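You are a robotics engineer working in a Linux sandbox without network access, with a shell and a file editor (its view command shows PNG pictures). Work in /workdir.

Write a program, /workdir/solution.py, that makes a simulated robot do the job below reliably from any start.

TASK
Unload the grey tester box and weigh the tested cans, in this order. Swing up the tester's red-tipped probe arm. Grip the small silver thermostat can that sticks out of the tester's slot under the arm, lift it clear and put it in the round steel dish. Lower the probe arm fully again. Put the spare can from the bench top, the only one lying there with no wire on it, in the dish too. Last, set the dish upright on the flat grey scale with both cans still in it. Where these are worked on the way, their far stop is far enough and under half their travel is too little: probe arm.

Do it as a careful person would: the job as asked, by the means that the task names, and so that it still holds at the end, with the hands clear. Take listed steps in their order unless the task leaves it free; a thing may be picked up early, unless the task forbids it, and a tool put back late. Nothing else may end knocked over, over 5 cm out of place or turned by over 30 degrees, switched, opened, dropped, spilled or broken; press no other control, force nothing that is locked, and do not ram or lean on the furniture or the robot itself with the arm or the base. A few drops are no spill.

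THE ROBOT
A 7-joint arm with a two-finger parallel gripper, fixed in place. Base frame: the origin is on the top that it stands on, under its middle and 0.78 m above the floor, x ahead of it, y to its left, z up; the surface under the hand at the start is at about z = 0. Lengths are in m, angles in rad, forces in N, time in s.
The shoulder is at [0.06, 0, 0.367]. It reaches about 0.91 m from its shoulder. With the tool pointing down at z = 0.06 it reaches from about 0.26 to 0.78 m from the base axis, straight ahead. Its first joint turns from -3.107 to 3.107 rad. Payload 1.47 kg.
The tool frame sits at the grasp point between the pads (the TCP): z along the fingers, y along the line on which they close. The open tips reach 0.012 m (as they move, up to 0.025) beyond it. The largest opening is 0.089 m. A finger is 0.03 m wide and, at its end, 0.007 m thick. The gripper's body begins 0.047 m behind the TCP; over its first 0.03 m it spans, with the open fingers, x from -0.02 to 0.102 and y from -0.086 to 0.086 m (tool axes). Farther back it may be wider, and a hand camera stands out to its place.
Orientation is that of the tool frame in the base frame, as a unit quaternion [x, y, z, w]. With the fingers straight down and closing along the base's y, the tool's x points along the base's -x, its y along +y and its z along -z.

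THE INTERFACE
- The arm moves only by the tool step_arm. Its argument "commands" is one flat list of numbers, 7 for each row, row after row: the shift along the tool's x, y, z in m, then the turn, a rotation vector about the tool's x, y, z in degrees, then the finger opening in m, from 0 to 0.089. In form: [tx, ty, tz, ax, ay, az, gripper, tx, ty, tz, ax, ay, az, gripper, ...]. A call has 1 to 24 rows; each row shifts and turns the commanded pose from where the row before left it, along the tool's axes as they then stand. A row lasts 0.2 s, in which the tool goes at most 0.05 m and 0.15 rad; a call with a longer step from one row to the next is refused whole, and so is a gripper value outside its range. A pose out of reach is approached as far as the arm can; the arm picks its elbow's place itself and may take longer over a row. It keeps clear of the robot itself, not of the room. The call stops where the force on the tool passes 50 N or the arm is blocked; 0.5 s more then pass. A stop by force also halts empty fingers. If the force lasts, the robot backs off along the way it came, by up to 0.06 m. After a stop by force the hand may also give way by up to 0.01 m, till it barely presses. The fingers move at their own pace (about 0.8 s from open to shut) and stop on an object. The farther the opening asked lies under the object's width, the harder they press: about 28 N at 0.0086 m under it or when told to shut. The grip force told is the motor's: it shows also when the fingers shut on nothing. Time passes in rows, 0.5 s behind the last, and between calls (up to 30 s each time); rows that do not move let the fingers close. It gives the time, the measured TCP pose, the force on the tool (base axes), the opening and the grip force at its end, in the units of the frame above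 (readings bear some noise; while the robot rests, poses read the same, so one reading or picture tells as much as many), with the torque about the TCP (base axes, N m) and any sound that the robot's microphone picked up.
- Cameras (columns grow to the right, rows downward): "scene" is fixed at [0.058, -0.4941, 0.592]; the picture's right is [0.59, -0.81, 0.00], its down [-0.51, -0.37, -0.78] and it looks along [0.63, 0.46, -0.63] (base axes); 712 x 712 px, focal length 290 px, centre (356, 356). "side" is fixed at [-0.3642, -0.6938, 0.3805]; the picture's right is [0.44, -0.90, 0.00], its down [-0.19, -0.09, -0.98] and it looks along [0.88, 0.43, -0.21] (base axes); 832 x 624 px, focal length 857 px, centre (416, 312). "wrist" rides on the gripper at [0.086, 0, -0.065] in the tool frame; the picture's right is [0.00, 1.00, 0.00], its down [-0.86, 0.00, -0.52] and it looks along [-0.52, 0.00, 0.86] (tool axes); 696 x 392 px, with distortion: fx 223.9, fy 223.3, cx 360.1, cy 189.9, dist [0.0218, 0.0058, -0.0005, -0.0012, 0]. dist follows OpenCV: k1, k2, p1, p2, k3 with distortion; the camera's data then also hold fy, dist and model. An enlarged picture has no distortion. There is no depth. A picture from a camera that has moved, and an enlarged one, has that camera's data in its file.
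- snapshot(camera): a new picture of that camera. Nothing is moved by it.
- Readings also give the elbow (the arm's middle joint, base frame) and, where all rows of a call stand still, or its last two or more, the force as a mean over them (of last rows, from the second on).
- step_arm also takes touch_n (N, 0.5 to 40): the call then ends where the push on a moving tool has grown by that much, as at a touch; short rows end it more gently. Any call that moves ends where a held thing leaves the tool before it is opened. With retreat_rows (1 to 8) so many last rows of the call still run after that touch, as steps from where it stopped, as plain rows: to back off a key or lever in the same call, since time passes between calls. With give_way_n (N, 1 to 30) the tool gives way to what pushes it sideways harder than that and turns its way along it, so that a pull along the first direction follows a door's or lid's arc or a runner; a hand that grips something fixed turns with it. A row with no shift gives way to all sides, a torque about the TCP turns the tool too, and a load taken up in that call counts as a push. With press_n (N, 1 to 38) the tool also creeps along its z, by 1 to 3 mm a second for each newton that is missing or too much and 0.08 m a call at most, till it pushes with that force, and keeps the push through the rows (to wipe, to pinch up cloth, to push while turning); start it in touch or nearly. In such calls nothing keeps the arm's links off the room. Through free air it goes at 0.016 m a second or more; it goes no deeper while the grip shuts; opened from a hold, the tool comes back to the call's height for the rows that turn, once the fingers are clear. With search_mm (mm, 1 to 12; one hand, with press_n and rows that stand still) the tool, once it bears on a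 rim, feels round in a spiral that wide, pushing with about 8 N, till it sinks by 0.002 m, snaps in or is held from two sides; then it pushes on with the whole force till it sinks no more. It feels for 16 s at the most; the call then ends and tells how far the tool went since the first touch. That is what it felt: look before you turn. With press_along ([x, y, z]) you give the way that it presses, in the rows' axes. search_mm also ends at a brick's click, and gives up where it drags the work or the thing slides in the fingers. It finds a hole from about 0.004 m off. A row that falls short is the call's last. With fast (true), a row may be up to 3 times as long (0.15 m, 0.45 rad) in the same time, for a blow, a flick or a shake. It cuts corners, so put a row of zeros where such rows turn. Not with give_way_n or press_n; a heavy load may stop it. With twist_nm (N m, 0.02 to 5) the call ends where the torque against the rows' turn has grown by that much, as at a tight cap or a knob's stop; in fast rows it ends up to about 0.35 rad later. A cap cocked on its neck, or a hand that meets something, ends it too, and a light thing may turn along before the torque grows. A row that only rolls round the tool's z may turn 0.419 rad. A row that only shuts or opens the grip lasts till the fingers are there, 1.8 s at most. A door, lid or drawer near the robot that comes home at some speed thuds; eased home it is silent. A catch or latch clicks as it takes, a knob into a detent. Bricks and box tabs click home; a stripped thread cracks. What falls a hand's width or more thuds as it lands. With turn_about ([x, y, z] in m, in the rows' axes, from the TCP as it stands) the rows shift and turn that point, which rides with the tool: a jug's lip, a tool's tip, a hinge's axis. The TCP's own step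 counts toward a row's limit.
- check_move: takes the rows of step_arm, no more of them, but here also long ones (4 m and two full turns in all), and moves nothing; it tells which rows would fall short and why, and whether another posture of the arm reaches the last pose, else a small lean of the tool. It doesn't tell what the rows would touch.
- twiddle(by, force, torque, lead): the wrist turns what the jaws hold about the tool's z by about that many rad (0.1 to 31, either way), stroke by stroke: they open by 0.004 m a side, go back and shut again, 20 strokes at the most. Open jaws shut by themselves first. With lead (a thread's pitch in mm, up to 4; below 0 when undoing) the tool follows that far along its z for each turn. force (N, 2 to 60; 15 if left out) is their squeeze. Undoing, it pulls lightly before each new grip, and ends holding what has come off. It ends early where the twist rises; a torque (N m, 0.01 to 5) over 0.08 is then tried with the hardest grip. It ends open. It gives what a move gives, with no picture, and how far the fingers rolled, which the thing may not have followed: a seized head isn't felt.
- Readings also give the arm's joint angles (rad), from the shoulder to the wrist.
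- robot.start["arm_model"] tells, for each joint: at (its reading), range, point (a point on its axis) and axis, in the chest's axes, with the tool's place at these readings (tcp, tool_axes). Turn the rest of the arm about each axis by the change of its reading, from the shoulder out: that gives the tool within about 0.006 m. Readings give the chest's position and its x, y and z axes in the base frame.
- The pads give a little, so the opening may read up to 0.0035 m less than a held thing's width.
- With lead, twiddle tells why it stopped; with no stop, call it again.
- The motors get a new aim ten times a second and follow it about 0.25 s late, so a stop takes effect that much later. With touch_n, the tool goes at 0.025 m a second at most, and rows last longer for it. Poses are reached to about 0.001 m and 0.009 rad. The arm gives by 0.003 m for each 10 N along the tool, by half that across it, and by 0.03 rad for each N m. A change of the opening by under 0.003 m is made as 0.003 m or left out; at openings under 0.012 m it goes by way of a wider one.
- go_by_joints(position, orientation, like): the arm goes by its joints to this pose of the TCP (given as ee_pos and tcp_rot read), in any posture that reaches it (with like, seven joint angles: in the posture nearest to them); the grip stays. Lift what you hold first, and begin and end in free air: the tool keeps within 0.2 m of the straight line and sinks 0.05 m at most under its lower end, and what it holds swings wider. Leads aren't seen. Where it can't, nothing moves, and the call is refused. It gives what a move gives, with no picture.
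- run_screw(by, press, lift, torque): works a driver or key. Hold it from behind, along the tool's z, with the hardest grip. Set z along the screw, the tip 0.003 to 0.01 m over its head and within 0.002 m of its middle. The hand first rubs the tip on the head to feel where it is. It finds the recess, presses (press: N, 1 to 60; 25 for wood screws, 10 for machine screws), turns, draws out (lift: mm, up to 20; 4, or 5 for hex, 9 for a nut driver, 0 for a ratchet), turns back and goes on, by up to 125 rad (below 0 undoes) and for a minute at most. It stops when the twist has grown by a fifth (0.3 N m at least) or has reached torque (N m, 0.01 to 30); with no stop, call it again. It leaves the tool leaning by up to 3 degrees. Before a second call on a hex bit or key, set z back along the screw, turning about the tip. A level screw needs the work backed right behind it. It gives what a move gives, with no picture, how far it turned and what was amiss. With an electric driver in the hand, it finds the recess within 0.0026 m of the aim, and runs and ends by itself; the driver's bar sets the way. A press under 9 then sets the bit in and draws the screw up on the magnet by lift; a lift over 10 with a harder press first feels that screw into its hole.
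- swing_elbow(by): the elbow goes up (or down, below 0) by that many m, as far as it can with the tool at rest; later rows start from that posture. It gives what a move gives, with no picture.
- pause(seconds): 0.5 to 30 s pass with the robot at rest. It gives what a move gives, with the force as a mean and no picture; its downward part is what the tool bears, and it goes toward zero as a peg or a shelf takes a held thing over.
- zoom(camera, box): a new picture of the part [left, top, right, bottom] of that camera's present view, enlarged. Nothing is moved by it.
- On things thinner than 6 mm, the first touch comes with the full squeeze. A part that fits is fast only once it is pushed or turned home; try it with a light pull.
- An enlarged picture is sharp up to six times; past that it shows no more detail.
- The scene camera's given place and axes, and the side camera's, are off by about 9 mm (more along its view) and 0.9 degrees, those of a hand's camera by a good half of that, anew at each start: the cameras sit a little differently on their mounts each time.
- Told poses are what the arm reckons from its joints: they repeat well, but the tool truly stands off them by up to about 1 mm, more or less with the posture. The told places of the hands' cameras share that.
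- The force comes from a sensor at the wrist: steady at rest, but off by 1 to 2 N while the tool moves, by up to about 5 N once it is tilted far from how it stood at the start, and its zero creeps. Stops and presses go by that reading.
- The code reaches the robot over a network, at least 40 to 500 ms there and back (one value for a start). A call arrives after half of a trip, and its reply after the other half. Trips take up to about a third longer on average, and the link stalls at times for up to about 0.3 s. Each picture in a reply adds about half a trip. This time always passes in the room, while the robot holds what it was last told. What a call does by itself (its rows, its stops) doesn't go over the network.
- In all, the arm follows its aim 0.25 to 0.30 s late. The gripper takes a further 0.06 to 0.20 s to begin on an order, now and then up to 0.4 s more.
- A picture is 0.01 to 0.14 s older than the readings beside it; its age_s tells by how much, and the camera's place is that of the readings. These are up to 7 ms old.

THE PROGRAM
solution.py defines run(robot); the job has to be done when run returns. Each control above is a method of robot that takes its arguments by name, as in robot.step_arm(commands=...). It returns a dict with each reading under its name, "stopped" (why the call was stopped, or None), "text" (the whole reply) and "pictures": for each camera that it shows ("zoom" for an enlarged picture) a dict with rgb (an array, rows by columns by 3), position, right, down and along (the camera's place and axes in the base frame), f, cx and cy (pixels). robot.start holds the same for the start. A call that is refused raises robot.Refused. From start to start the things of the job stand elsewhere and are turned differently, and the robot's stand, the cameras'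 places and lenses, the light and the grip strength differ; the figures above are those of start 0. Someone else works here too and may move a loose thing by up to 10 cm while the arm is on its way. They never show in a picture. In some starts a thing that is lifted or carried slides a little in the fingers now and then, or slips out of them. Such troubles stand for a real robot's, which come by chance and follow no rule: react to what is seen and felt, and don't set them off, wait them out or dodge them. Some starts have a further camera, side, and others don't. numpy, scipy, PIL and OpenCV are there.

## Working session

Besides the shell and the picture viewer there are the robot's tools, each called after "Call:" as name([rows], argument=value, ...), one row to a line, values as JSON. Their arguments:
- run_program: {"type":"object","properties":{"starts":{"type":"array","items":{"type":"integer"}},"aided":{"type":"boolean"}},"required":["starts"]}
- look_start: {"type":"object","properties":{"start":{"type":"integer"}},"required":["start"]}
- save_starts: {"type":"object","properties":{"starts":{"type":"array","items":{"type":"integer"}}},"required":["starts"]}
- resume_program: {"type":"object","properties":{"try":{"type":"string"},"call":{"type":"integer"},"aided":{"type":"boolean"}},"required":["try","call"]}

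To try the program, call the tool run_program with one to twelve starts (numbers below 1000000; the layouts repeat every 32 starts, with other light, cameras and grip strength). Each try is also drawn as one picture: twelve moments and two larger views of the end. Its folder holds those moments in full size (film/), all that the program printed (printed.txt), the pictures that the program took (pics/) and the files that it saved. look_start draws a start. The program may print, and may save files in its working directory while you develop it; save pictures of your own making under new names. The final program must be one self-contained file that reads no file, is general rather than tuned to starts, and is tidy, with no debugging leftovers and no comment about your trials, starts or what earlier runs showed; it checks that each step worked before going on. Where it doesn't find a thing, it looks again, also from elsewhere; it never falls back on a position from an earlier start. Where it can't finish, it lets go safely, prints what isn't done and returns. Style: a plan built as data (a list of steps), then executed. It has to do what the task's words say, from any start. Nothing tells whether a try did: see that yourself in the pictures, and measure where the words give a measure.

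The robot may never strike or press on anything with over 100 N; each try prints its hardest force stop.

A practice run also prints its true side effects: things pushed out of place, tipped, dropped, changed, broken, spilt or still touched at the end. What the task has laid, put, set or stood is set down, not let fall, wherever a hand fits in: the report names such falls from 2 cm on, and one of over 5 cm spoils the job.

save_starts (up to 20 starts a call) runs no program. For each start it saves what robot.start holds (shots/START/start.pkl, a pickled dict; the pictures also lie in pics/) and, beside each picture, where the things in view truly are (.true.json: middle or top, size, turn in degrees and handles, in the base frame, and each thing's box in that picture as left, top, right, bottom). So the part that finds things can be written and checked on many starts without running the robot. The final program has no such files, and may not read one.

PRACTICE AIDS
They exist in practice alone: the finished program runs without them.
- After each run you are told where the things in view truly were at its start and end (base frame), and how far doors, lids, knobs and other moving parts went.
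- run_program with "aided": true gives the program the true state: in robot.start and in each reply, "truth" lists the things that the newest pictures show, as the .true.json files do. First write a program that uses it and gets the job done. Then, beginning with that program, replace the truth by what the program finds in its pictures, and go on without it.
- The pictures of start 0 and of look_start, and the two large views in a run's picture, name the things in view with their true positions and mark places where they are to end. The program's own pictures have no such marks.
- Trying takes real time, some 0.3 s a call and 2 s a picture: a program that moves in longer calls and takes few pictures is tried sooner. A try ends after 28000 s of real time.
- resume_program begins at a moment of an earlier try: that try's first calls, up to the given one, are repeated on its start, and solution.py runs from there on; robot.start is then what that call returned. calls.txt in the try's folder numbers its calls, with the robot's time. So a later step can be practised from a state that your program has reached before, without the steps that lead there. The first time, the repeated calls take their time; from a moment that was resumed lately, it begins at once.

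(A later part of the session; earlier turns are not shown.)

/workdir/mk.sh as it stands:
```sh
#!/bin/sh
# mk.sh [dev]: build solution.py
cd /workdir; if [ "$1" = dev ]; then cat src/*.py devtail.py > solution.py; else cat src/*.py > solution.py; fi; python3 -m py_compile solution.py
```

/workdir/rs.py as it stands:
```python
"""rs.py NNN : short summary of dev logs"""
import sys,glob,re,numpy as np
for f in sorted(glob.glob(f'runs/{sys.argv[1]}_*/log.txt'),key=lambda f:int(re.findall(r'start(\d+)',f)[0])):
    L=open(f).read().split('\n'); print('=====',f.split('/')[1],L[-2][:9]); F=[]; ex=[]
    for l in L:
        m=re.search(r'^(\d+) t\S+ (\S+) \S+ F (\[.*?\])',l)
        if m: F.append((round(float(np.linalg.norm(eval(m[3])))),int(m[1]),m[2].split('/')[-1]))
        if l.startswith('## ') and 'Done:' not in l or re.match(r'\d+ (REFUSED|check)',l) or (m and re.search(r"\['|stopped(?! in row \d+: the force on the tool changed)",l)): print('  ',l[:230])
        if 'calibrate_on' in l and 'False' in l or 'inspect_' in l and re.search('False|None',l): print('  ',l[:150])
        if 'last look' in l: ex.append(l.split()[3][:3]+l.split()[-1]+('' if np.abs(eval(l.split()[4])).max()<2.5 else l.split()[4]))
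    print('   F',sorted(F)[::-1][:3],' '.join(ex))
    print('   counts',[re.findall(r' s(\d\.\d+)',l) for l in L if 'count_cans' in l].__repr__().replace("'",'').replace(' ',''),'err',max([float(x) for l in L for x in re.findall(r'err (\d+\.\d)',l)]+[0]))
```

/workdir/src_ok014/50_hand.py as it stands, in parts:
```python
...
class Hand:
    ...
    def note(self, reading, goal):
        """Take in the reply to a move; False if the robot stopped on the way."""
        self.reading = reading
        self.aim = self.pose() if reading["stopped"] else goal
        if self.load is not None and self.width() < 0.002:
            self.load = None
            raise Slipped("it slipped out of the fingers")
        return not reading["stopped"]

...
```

Call:
run_program(starts=[5,11,3,7,8,9], aided=true)

```text
start 5: the program ran to its end; ended at 326 s after 233 calls; force stops 0; side effects: none; picture: runs/014_start5/film.png
truly, at the start (base frame, m): probe arm middle [0.525, 0.195, 0.081], turned to -3.0 degrees (shut -3.0, open 100.0); thermostat can middle [0.506, 0.232, 0.059], turned -162.0 degrees; steel parts dish middle [0.363, -0.014, 0.021], turned 117.0 degrees; thermostat can middle [0.336, 0.114, 0.009], turned 91.0 degrees; counting scale pan top [0.67, -0.051, 0.018], turned 0.0 degrees; test key middle [0.585, 0.18, 0.055], slid to -0.0 (shut 0.0, open 0.004); tester power switch middle [0.63, 0.17, 0.058], slid to 0.0 (shut 0.0, open 0.018); counting scale middle [0.67, -0.069, 0.009], turned 0.0 degrees; sleeve middle [0.281, 0.197, 0.019], turned 17.0 degrees; sleeve middle [0.321, 0.212, 0.005], turned -92.0 degrees; sleeve middle [0.261, 0.173, 0.006], turned 104.0 degrees; sleeve middle [0.313, 0.214, 0.007], turned 37.0 degrees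; sleeve middle [0.267, 0.187, 0.008], turned -77.0 degrees; sleeve middle [0.272, 0.218, 0.011], turned 113.0 degrees; counting scale tare button middle [0.725, -0.155, 0.019], slid to -0.0 (shut 0.0, open 0.002); sleeve middle [0.257, 0.204, 0.002], turned -111.0 degrees
truly, at the end (base frame, m): probe arm middle [0.525, 0.195, 0.081], turned to -3.0 degrees (shut -3.0, open 100.0); thermostat can middle [0.671, -0.029, 0.041], turned -164.0 degrees; steel parts dish middle [0.67, -0.049, 0.039], turned 116.0 degrees; thermostat can middle [0.669, -0.067, 0.041], turned 90.0 degrees; counting scale pan top [0.67, -0.051, 0.018], turned 0.0 degrees; counting scale middle [0.67, -0.069, 0.009], turned 0.0 degrees; tester power switch middle [0.63, 0.17, 0.058], slid to 0.0 (shut 0.0, open 0.018); test key middle [0.585, 0.18, 0.055], slid to -0.0 (shut 0.0, open 0.004); counting scale tare button middle [0.725, -0.155, 0.019], slid to -0.0 (shut 0.0, open 0.002); marker pen middle [0.75, 0.126, 0.009], turned 90.0 degrees; insulating tape middle [0.74, 0.256, 0.01], turned 0.0 degrees; sleeve middle [0.321, 0.212, 0.005], turned -92.0 degrees; sleeve middle [0.313, 0.214, 0.007], turned 37.0 degrees; sleeve middle [0.281, 0.197, 0.019], turned 17.0 degrees; sleeve middle [0.267, 0.187, 0.008], turned -77.0 degrees; sleeve middle [0.261, 0.173, 0.006], turned 104.0 degrees
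truly, parts that move: probe arm turns from -3 (shut) to 100 (open) degrees: -3 at the start, -3 to 100 on the way, -3 at the end; test key slides from 0 (shut) to 4 (open) mm: -0 at the start, -0 to -0 on the way, -0 at the end; tester power switch slides from 0 (shut) to 18 (open) mm: 0 at the start, 0 to 0 on the way, 0 at the end; counting scale tare button slides from 0 (shut) to 2 (open) mm: -0 at the start, -0 to -0 on the way, -0 at the end; top second small parts cabinet drawer slides from 0 (shut) to 125 (open) mm: 0 at the start, 0 to 0 on the way, 0 at the end; top third small parts cabinet drawer slides from 0 (shut) to 125 (open) mm: 0 at the start, 0 to 0 on the way, 0 at the end; top left small parts cabinet drawer slides from 0 (shut) to 125 (open) mm: 0 at the start, 0 to 0 on the way, 0 at the end; second second small parts cabinet drawer slides from 0 (shut) to 125 (open) mm: 0 at the start, 0 to 0 on the way, 0 at the end

start 11: the program ran to its end; ended at 402 s after 228 calls; force stops 0; side effects: none; picture: runs/014_start11/film.png
truly, at the start (base frame, m): probe arm middle [0.525, 0.245, 0.081], turned to -3.0 degrees (shut -3.0, open 100.0); thermostat can middle [0.515, 0.255, 0.06], turned 0.0 degrees; steel parts dish middle [0.302, -0.034, 0.021], turned -167.0 degrees; thermostat can middle [0.535, 0.13, 0.009], turned -25.0 degrees; counting scale pan top [0.67, 0.093, 0.018], turned 0.0 degrees; test key middle [0.585, 0.23, 0.055], slid to -0.0 (shut 0.0, open 0.004); counting scale middle [0.67, 0.075, 0.009], turned 0.0 degrees; tester power switch middle [0.63, 0.22, 0.058], slid to 0.0 (shut 0.0, open 0.018); counting scale tare button middle [0.725, -0.011, 0.019], slid to -0.0 (shut 0.0, open 0.002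); sleeve middle [0.321, 0.262, 0.005], turned -92.0 degrees; sleeve middle [0.281, 0.247, 0.019], turned 17.0 degrees; sleeve middle [0.313, 0.264, 0.007], turned 37.0 degrees; sleeve middle [0.261, 0.223, 0.006], turned 104.0 degrees; sleeve middle [0.267, 0.237, 0.008], turned -77.0 degrees; sleeve middle [0.272, 0.268, 0.011], turned 113.0 degrees
truly, at the end (base frame, m): probe arm middle [0.525, 0.245, 0.081], turned to -3.0 degrees (shut -3.0, open 100.0); thermostat can middle [0.674, 0.114, 0.041], turned 59.0 degrees; steel parts dish middle [0.673, 0.095, 0.039], turned -167.0 degrees; thermostat can middle [0.692, 0.075, 0.041], turned -25.0 degrees; counting scale pan top [0.67, 0.093, 0.018], turned 0.0 degrees; tester power switch middle [0.63, 0.22, 0.058], slid to 0.0 (shut 0.0, open 0.018); test key middle [0.585, 0.23, 0.055], slid to -0.0 (shut 0.0, open 0.004); counting scale middle [0.67, 0.075, 0.009], turned 0.0 degrees; counting scale tare button middle [0.725, -0.011, 0.019], slid to -0.0 (shut 0.0, open 0.002); marker pen middle [0.75, 0.27, 0.009], turned 90.0 degrees; thermostat can middle [0.629, 0.482, 0.167], turned -25.0 degrees; sleeve middle [0.321, 0.262, 0.005], turned -92.0 degrees; insulating tape middle [0.74, 0.4, 0.01], turned 0.0 degrees; sleeve middle [0.313, 0.264, 0.007], turned 37.0 degrees; sleeve middle [0.281, 0.247, 0.019], turned 17.0 degrees; sleeve middle [0.301, 0.293, 0.005], turned -94.0 degrees
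truly, parts that move: probe arm turns from -3 (shut) to 100 (open) degrees: -3 at the start, -3 to 100 on the way, -3 at the end; test key slides from 0 (shut) to 4 (open) mm: -0 at the start, -0 to -0 on the way, -0 at the end; tester power switch slides from 0 (shut) to 18 (open) mm: 0 at the start, 0 to 0 on the way, 0 at the end; counting scale tare button slides from 0 (shut) to 2 (open) mm: -0 at the start, -0 to -0 on the way, -0 at the end; top second small parts cabinet drawer slides from 0 (shut) to 125 (open) mm: 0 at the start, 0 to 0 on the way, 0 at the end; top third small parts cabinet drawer slides from 0 (shut) to 125 (open) mm: 0 at the start, 0 to 0 on the way, 0 at the end; top left small parts cabinet drawer slides from 0 (shut) to 125 (open) mm: 0 at the start, 0 to 0 on the way, 0 at the end; top right small parts cabinet drawer slides from 0 (shut) to 125 (open) mm: 0 at the start, 0 to 0 on the way, 0 at the end

start 3: the program ran to its end; ended at 362 s after 234 calls; force stops 0; side effects: none; picture: runs/014_start3/film.png
truly, at the start (base frame, m): probe arm middle [0.525, 0.245, 0.081], turned to -3.0 degrees (shut -3.0, open 100.0); thermostat can middle [0.515, 0.255, 0.06], turned 0.0 degrees; steel parts dish middle [0.355, 0.026, 0.021], turned -110.0 degrees; thermostat can middle [0.201, 0.092, 0.009], turned 161.0 degrees; counting scale pan top [0.711, 0.053, 0.018], turned 0.0 degrees; test key middle [0.585, 0.23, 0.055], slid to -0.0 (shut 0.0, open 0.004); tester power switch middle [0.63, 0.22, 0.058], slid to 0.0 (shut 0.0, open 0.018); sleeve middle [0.281, 0.247, 0.019], turned 17.0 degrees; sleeve middle [0.321, 0.262, 0.005], turned -92.0 degrees; sleeve middle [0.313, 0.264, 0.007], turned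 37.0 degrees
truly, at the end (base frame, m): probe arm middle [0.525, 0.245, 0.081], turned to -3.0 degrees (shut -3.0, open 100.0); thermostat can middle [0.726, 0.063, 0.041], turned 28.0 degrees; steel parts dish middle [0.711, 0.05, 0.039], turned -111.0 degrees; thermostat can middle [0.69, 0.031, 0.041], turned -141.0 degrees; counting scale pan top [0.711, 0.053, 0.018], turned 0.0 degrees; counting scale middle [0.711, 0.035, 0.009], turned 0.0 degrees; tester power switch middle [0.63, 0.22, 0.058], slid to 0.0 (shut 0.0, open 0.018); test key middle [0.585, 0.23, 0.055], slid to -0.0 (shut 0.0, open 0.004); counting scale tare button middle [0.766, -0.051, 0.019], slid to -0.0 (shut 0.0, open 0.002); marker pen middle [0.791, 0.23, 0.009], turned 90.0 degrees; insulating tape middle [0.781, 0.36, 0.01], turned 0.0 degrees; thermostat can middle [0.629, 0.482, 0.167], turned -25.0 degrees; rubber stamp middle [1.01, 0.26, 0.159], turned 0.0 degrees; sleeve middle [0.321, 0.262, 0.005], turned -92.0 degrees; sleeve middle [0.313, 0.264, 0.007], turned 37.0 degrees; sleeve middle [0.281, 0.247, 0.019], turned 17.0 degrees
truly, parts that move: probe arm turns from -3 (shut) to 100 (open) degrees: -3 at the start, -3 to 100 on the way, -3 at the end; test key slides from 0 (shut) to 4 (open) mm: -0 at the start, -0 to -0 on the way, -0 at the end; tester power switch slides from 0 (shut) to 18 (open) mm: 0 at the start, 0 to 0 on the way, 0 at the end; top second small parts cabinet drawer slides from 0 (shut) to 125 (open) mm: 0 at the start, 0 to 0 on the way, 0 at the end; top third small parts cabinet drawer slides from 0 (shut) to 125 (open) mm: 0 at the start, 0 to 0 on the way, 0 at the end; top left small parts cabinet drawer slides from 0 (shut) to 125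 (open) mm: 0 at the start, 0 to 0 on the way, 0 at the end; counting scale tare button slides from 0 (shut) to 2 (open) mm: -0 at the start, -0 to -0 on the way, -0 at the end; second second small parts cabinet drawer slides from 0 (shut) to 125 (open) mm: 0 at the start, 0 to 0 on the way, 0 at the end

start 7: the program ran to its end; ended at 328 s after 239 calls; force stops 0; side effects: none; picture: runs/014_start7/film.png
truly, at the start (base frame, m): probe arm middle [0.575, 0.195, 0.081], turned to -3.0 degrees (shut -3.0, open 100.0); thermostat can middle [0.565, 0.205, 0.06], turned 0.0 degrees; steel parts dish middle [0.557, -0.002, 0.021], turned 101.0 degrees; thermostat can middle [0.31, -0.063, 0.009], turned -141.0 degrees; counting scale pan top [0.763, 0.003, 0.018], turned 0.0 degrees; test key middle [0.635, 0.18, 0.055], slid to -0.0 (shut 0.0, open 0.004); tester power switch middle [0.68, 0.17, 0.058], slid to 0.0 (shut 0.0, open 0.018); sleeve middle [0.311, 0.173, 0.006], turned 104.0 degrees; sleeve middle [0.331, 0.197, 0.019], turned 17.0 degrees; sleeve middle [0.317, 0.187, 0.008], turned -77.0 degrees; counting scale middle [0.763, -0.015, 0.009], turned 0.0 degrees; sleeve middle [0.371, 0.212, 0.005], turned -92.0 degrees; sleeve middle [0.363, 0.214, 0.007], turned 37.0 degrees; thermostat middle [0.209, 0.135, 0.009], turned 92.0 degrees; sleeve middle [0.322, 0.218, 0.011], turned 113.0 degrees
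truly, at the end (base frame, m): probe arm middle [0.575, 0.195, 0.081], turned to -3.0 degrees (shut -3.0, open 100.0); thermostat can middle [0.748, 0.002, 0.041], turned -6.0 degrees; steel parts dish middle [0.767, 0.0, 0.039], turned 94.0 degrees; thermostat can middle [0.789, 0.018, 0.041], turned -147.0 degrees; counting scale pan top [0.763, 0.003, 0.018], turned 0.0 degrees; counting scale middle [0.763, -0.015, 0.009], turned 0.0 degrees; counting scale tare button middle [0.818, -0.101, 0.019], slid to -0.0 (shut 0.0, open 0.002); tester power switch middle [0.68, 0.17, 0.058], slid to 0.0 (shut 0.0, open 0.018); test key middle [0.635, 0.18, 0.055], slid to -0.0 (shut 0.0, open 0.004); marker pen middle [0.843, 0.18, 0.009], turned 90.0 degrees
truly, parts that move: probe arm turns from -3 (shut) to 100 (open) degrees: -3 at the start, -3 to 100 on the way, -3 at the end; test key slides from 0 (shut) to 4 (open) mm: -0 at the start, -0 to -0 on the way, -0 at the end; tester power switch slides from 0 (shut) to 18 (open) mm: 0 at the start, 0 to 0 on the way, 0 at the end; top second small parts cabinet drawer slides from 0 (shut) to 125 (open) mm: 0 at the start, 0 to 0 on the way, 0 at the end; top left small parts cabinet drawer slides from 0 (shut) to 125 (open) mm: 0 at the start, 0 to 0 on the way, 0 at the end; top third small parts cabinet drawer slides from 0 (shut) to 125 (open) mm: 0 at the start, 0 to 0 on the way, 0 at the end; second second small parts cabinet drawer slides from 0 (shut) to 125 (open) mm: 0 at the start, 0 to 0 on the way, 0 at the end; second left small parts cabinet drawer slides from 0 (shut) to 125 (open) mm: 0 at the start, 0 to 0 on the way, 0 at the end

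start 8: the program ran to its end; ended at 317 s after 234 calls; force stops 0; side effects: none; picture: runs/014_start8/film.png
truly, at the start (base frame, m): probe arm middle [0.775, 0.245, 0.081], turned to -3.0 degrees (shut -3.0, open 100.0); thermostat can middle [0.765, 0.255, 0.06], turned 0.0 degrees; steel parts dish middle [0.602, -0.041, 0.021], turned 175.0 degrees; thermostat can middle [0.695, 0.144, 0.009], turned 48.0 degrees; counting scale pan top [0.874, 0.053, 0.018], turned 0.0 degrees; sleeve middle [0.531, 0.247, 0.019], turned 17.0 degrees; thermostat middle [0.416, 0.259, 0.009], turned 91.0 degrees; sleeve middle [0.522, 0.268, 0.011], turned 113.0 degrees; sleeve middle [0.527, 0.285, 0.009], turned -29.0 degrees; sleeve middle [0.517, 0.237, 0.008], turned -77.0 degrees; sleeve middle [0.489, 0.247, 0.002], turned 62.0 degrees; sleeve middle [0.524, 0.273, 0.006], turned -89.0 degrees; sleeve middle [0.507, 0.254, 0.002], turned -111.0 degrees; thermostat middle [0.399, 0.327, 0.009], turned 82.0 degrees; sleeve middle [0.511, 0.223, 0.006], turned 104.0 degrees; sleeve middle [0.534, 0.293, 0.006], turned -92.0 degrees
truly, at the end (base frame, m): probe arm middle [0.775, 0.245, 0.081], turned to -3.0 degrees (shut -3.0, open 100.0); thermostat can middle [0.874, 0.074, 0.041], turned 0.0 degrees; steel parts dish middle [0.874, 0.055, 0.039], turned 176.0 degrees; thermostat can middle [0.875, 0.028, 0.041], turned -13.0 degrees; counting scale pan top [0.874, 0.053, 0.018], turned 0.0 degrees; counting scale middle [0.874, 0.035, 0.009], turned 0.0 degrees; test key middle [0.835, 0.23, 0.055], slid to -0.0 (shut 0.0, open 0.004); tester power switch middle [0.88, 0.22, 0.058], slid to 0.0 (shut 0.0, open 0.018); counting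 scale tare button middle [0.929, -0.051, 0.019], slid to -0.0 (shut 0.0, open 0.002); marker pen middle [0.954, 0.23, 0.009], turned 90.0 degrees; sleeve middle [0.571, 0.262, 0.005], turned -92.0 degrees; sleeve middle [0.563, 0.264, 0.007], turned 37.0 degrees; sleeve middle [0.531, 0.247, 0.019], turned 17.0 degrees; sleeve middle [0.517, 0.237, 0.008], turned -77.0 degrees; sleeve middle [0.511, 0.223, 0.006], turned 104.0 degrees; sleeve middle [0.522, 0.268, 0.011], turned 113.0 degrees
truly, parts that move: probe arm turns from -3 (shut) to 100 (open) degrees: -3 at the start, -3 to 100 on the way, -3 at the end; top left small parts cabinet drawer slides from 0 (shut) to 125 (open) mm: 0 at the start, 0 to 0 on the way, 0 at the end; test key slides from 0 (shut) to 4 (open) mm: -0 at the start, -0 to -0 on the way, -0 at the end; tester power switch slides from 0 (shut) to 18 (open) mm: 0 at the start, 0 to 0 on the way, 0 at the end; top second small parts cabinet drawer slides from 0 (shut) to 125 (open) mm: 0 at the start, 0 to 0 on the way, 0 at the end; second left small parts cabinet drawer slides from 0 (shut) to 125 (open) mm: 0 at the start, 0 to 0 on the way, 0 at the end; counting scale tare button slides from 0 (shut) to 2 (open) mm: -0 at the start, -0 to -0 on the way, -0 at the end; second second small parts cabinet drawer slides from 0 (shut) to 125 (open) mm: 0 at the start, 0 to 0 on the way, 0 at the end

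start 9: the program ran to its end; ended at 319 s after 242 calls; force stops 0; side effects: none; picture: runs/014_start9/film.png
truly, at the start (base frame, m): probe arm middle [0.575, 0.245, 0.081], turned to -3.0 degrees (shut -3.0, open 100.0); thermostat can middle [0.565, 0.255, 0.06], turned 0.0 degrees; steel parts dish middle [0.468, -0.015, 0.021], turned -179.0 degrees; thermostat can middle [0.266, 0.013, 0.009], turned 101.0 degrees; counting scale pan top [0.72, 0.002, 0.018], turned 0.0 degrees
truly, at the end (base frame, m): probe arm middle [0.575, 0.245, 0.081], turned to -3.0 degrees (shut -3.0, open 100.0); thermostat can middle [0.733, 0.013, 0.041], turned -1.0 degrees; steel parts dish middle [0.72, 0.0, 0.039], turned 180.0 degrees; thermostat can middle [0.719, -0.027, 0.041], turned 100.0 degrees; counting scale pan top [0.72, 0.002, 0.018], turned 0.0 degrees; counting scale middle [0.72, -0.016, 0.009], turned 0.0 degrees; tester power switch middle [0.68, 0.22, 0.058], slid to 0.0 (shut 0.0, open 0.018); counting scale tare button middle [0.775, -0.102, 0.019], slid to -0.0 (shut 0.0, open 0.002); test key middle [0.635, 0.23, 0.055], slid to -0.0 (shut 0.0, open 0.004); marker pen middle [0.8, 0.179, 0.009], turned 90.0 degrees; insulating tape middle [0.79, 0.309, 0.01], turned 0.0 degrees; sleeve middle [0.371, 0.262, 0.005], turned -92.0 degrees; sleeve middle [0.363, 0.264, 0.007], turned 37.0 degrees; sleeve middle [0.331, 0.247, 0.019], turned 17.0 degrees; sleeve middle [0.317, 0.237, 0.008], turned -77.0 degrees
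truly, parts that move: probe arm turns from -3 (shut) to 100 (open) degrees: -3 at the start, -3 to 100 on the way, -3 at the end; test key slides from 0 (shut) to 4 (open) mm: -0 at the start, -0 to -0 on the way, -0 at the end; tester power switch slides from 0 (shut) to 18 (open) mm: 0 at the start, 0 to 0 on the way, 0 at the end; top second small parts cabinet drawer slides from 0 (shut) to 125 (open) mm: 0 at the start, 0 to 0 on the way, 0 at the end; top left small parts cabinet drawer slides from 0 (shut) to 125 (open) mm: 0 at the start, 0 to 0 on the way, 0 at the end; top third small parts cabinet drawer slides from 0 (shut) to 125 (open) mm: 0 at the start, 0 to 0 on the way, 0 at the end; counting scale tare button slides from 0 (shut) to 2 (open) mm: -0 at the start, -0 to -0 on the way, -0 at the end; second second small parts cabinet drawer slides from 0 (shut) to 125 (open) mm: 0 at the start, 0 to 0 on the way, 0 at the end
```

```bash
cd /workdir; cp -r src src_ok014; python3 rs.py 014; grep -h "carry_dish" runs/014_start7/log.txt | cut -c1-170
```

```text
===== 014_start3 cpu 73.35
   90 REFUSED go_by_joints ['swing','cross_to','approach','approach','lay_in_dish'] it found no way there; nothing moved
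   90 REFUSED go_by_joints ['swing','cross_to','approach','approach','lay_in_dish'] it found no way there; nothing moved
   90 REFUSED go_by_joints ['swing','cross_to','approach','approach','lay_in_dish'] it found no way there; nothing moved
   F [(15, 52, 'swing_probe'), (6, 128, 'swing_probe'), (6, 127, 'swing_probe')] pic0.96 lay0.67 pic0.83 lay0.52 car0.75[-0.9,-2.9,0.0]
   counts [[],[0.82],[0.81],[0.85,0.80],[0.84,0.79],[0.79,0.74]] err 1.7
===== 014_start5 cpu 93.66
   F [(16, 55, 'swing_probe'), (8, 124, 'swing_probe'), (7, 123, 'swing_probe')] pic0.74 lay0.79 pic1.12 lay0.61 car0.69
   counts [[],[0.77],[0.79],[0.86,0.81],[0.86,0.81],[0.92,0.69]] err 2.1
===== 014_start7 cpu 75.62
   F [(14, 54, 'swing_probe'), (6, 130, 'swing_probe'), (5, 129, 'swing_probe')] pic0.93 lay0.72 pic1.08 lay0.68 car0.79
   counts [[],[0.87],[0.88],[0.87,0.73],[0.88,0.73],[0.99,0.74]] err 1.7
===== 014_start8 cpu 77.31
   F [(11, 132, 'swing_probe'), (8, 131, 'swing_probe'), (6, 59, 'swing_probe')] pic0.98 lay0.69 pic1.11 lay0.63 car0.71
   counts [[],[0.82],[0.81],[0.85,0.78],[0.85,0.80],[0.93,0.73]] err 1.8
===== 014_start9 cpu 74.53
   40 REFUSED go_by_joints ['swing','cross_to','approach','approach','look_from'] it found no way there; nothing moved
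   59 REFUSED go_by_joints ['swing','cross_to','approach','approach','look_from'] it found no way there; nothing moved
   118 REFUSED go_by_joints ['swing','cross_to','approach','approach','look_from'] it found no way there; nothing moved
   137 REFUSED go_by_joints ['swing','cross_to','approach','approach','look_from'] it found no way there; nothing moved
   F [(18, 54, 'swing_probe'), (5, 133, 'swing_probe'), (4, 132, 'swing_probe')] pic0.91 lay0.68 pic0.94 lay0.65 car0.78[-0.1,-3.5,0.0]
   counts [[],[0.92],[0.91],[0.90,0.69],[0.93,0.72],[0.97,0.80]] err 1.0
===== 014_start11 cpu 72.55
   F [(18, 52, 'swing_probe'), (6, 126, 'swing_probe'), (6, 125, 'swing_probe')] pic0.95 lay0.6 pic1.05 lay0.6 car0.66
   counts [[],[0.88],[0.88],[0.89,0.85],[0.89,0.85],[0.98,0.91]] err 1.6
  > approach carry_dish 0 lean/roll [-24.0,-2.0,5.0] q [0.3,0.5,-0.0,2.1,-0.7,0.7,0.6]
  > last look carry_dish [0.0,-0.1,0.0] 0.79
209 t278.4 move/carry_dish/weigh_dish [535.8,82.7,73.4] F [-0.3,-0.2,0.2] T [0.06,-0.03,0.02] g 0.03  
210 t281.4 feel/carry_dish/weigh_dish [538.9,69.0,42.4] F [0.1,0.2,0.0] T [-0.02,0.01,0.0] g 0.03  
211 t283.4 grip/take/carry_dish [538.7,68.9,42.4] F [-0.2,0.0,0.1] T [0.24,0.04,0.02] g 0.006  
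212 t284.2 take/carry_dish/weigh_dish [538.7,68.9,42.3] F [-0.1,-0.1,0.0] T [0.24,0.04,0.01] g 0.006  
213 t287.0 carry_dish/weigh_dish [539.3,69.3,92.2] F [-0.2,-0.1,-3.1] T [0.24,0.05,0.02] g 0.004  
214 t290.0 carry_dish/weigh_dish [745.3,73.8,91.0] F [-0.4,-0.1,-2.8] T [0.26,0.01,0.04] g 0.004  
215 t293.2 feel/carry_dish/weigh_dish [747.6,74.2,61.3] F [0.4,0.1,4.2] T [0.01,0.02,0.02] g 0.004  
216 t295.2 grip/let_go/carry_dish [747.4,74.0,61.5] F [-0.1,-0.1,0.1] T [0.03,-0.01,0.01] g 0.026  
217 t296.8 move/carry_dish/weigh_dish [738.0,101.7,119.9] F [0.1,-0.3,-0.4] T [0.02,0.0,0.0] g 0.026  
```

```bash
cd /workdir && sed -i 's/if self.load is not None and self.width() < 0.002:/if self.load is not None and self.width() < 0.001:/' src/50_hand.py && ./mk.sh dev
```

```text
(no output)
```

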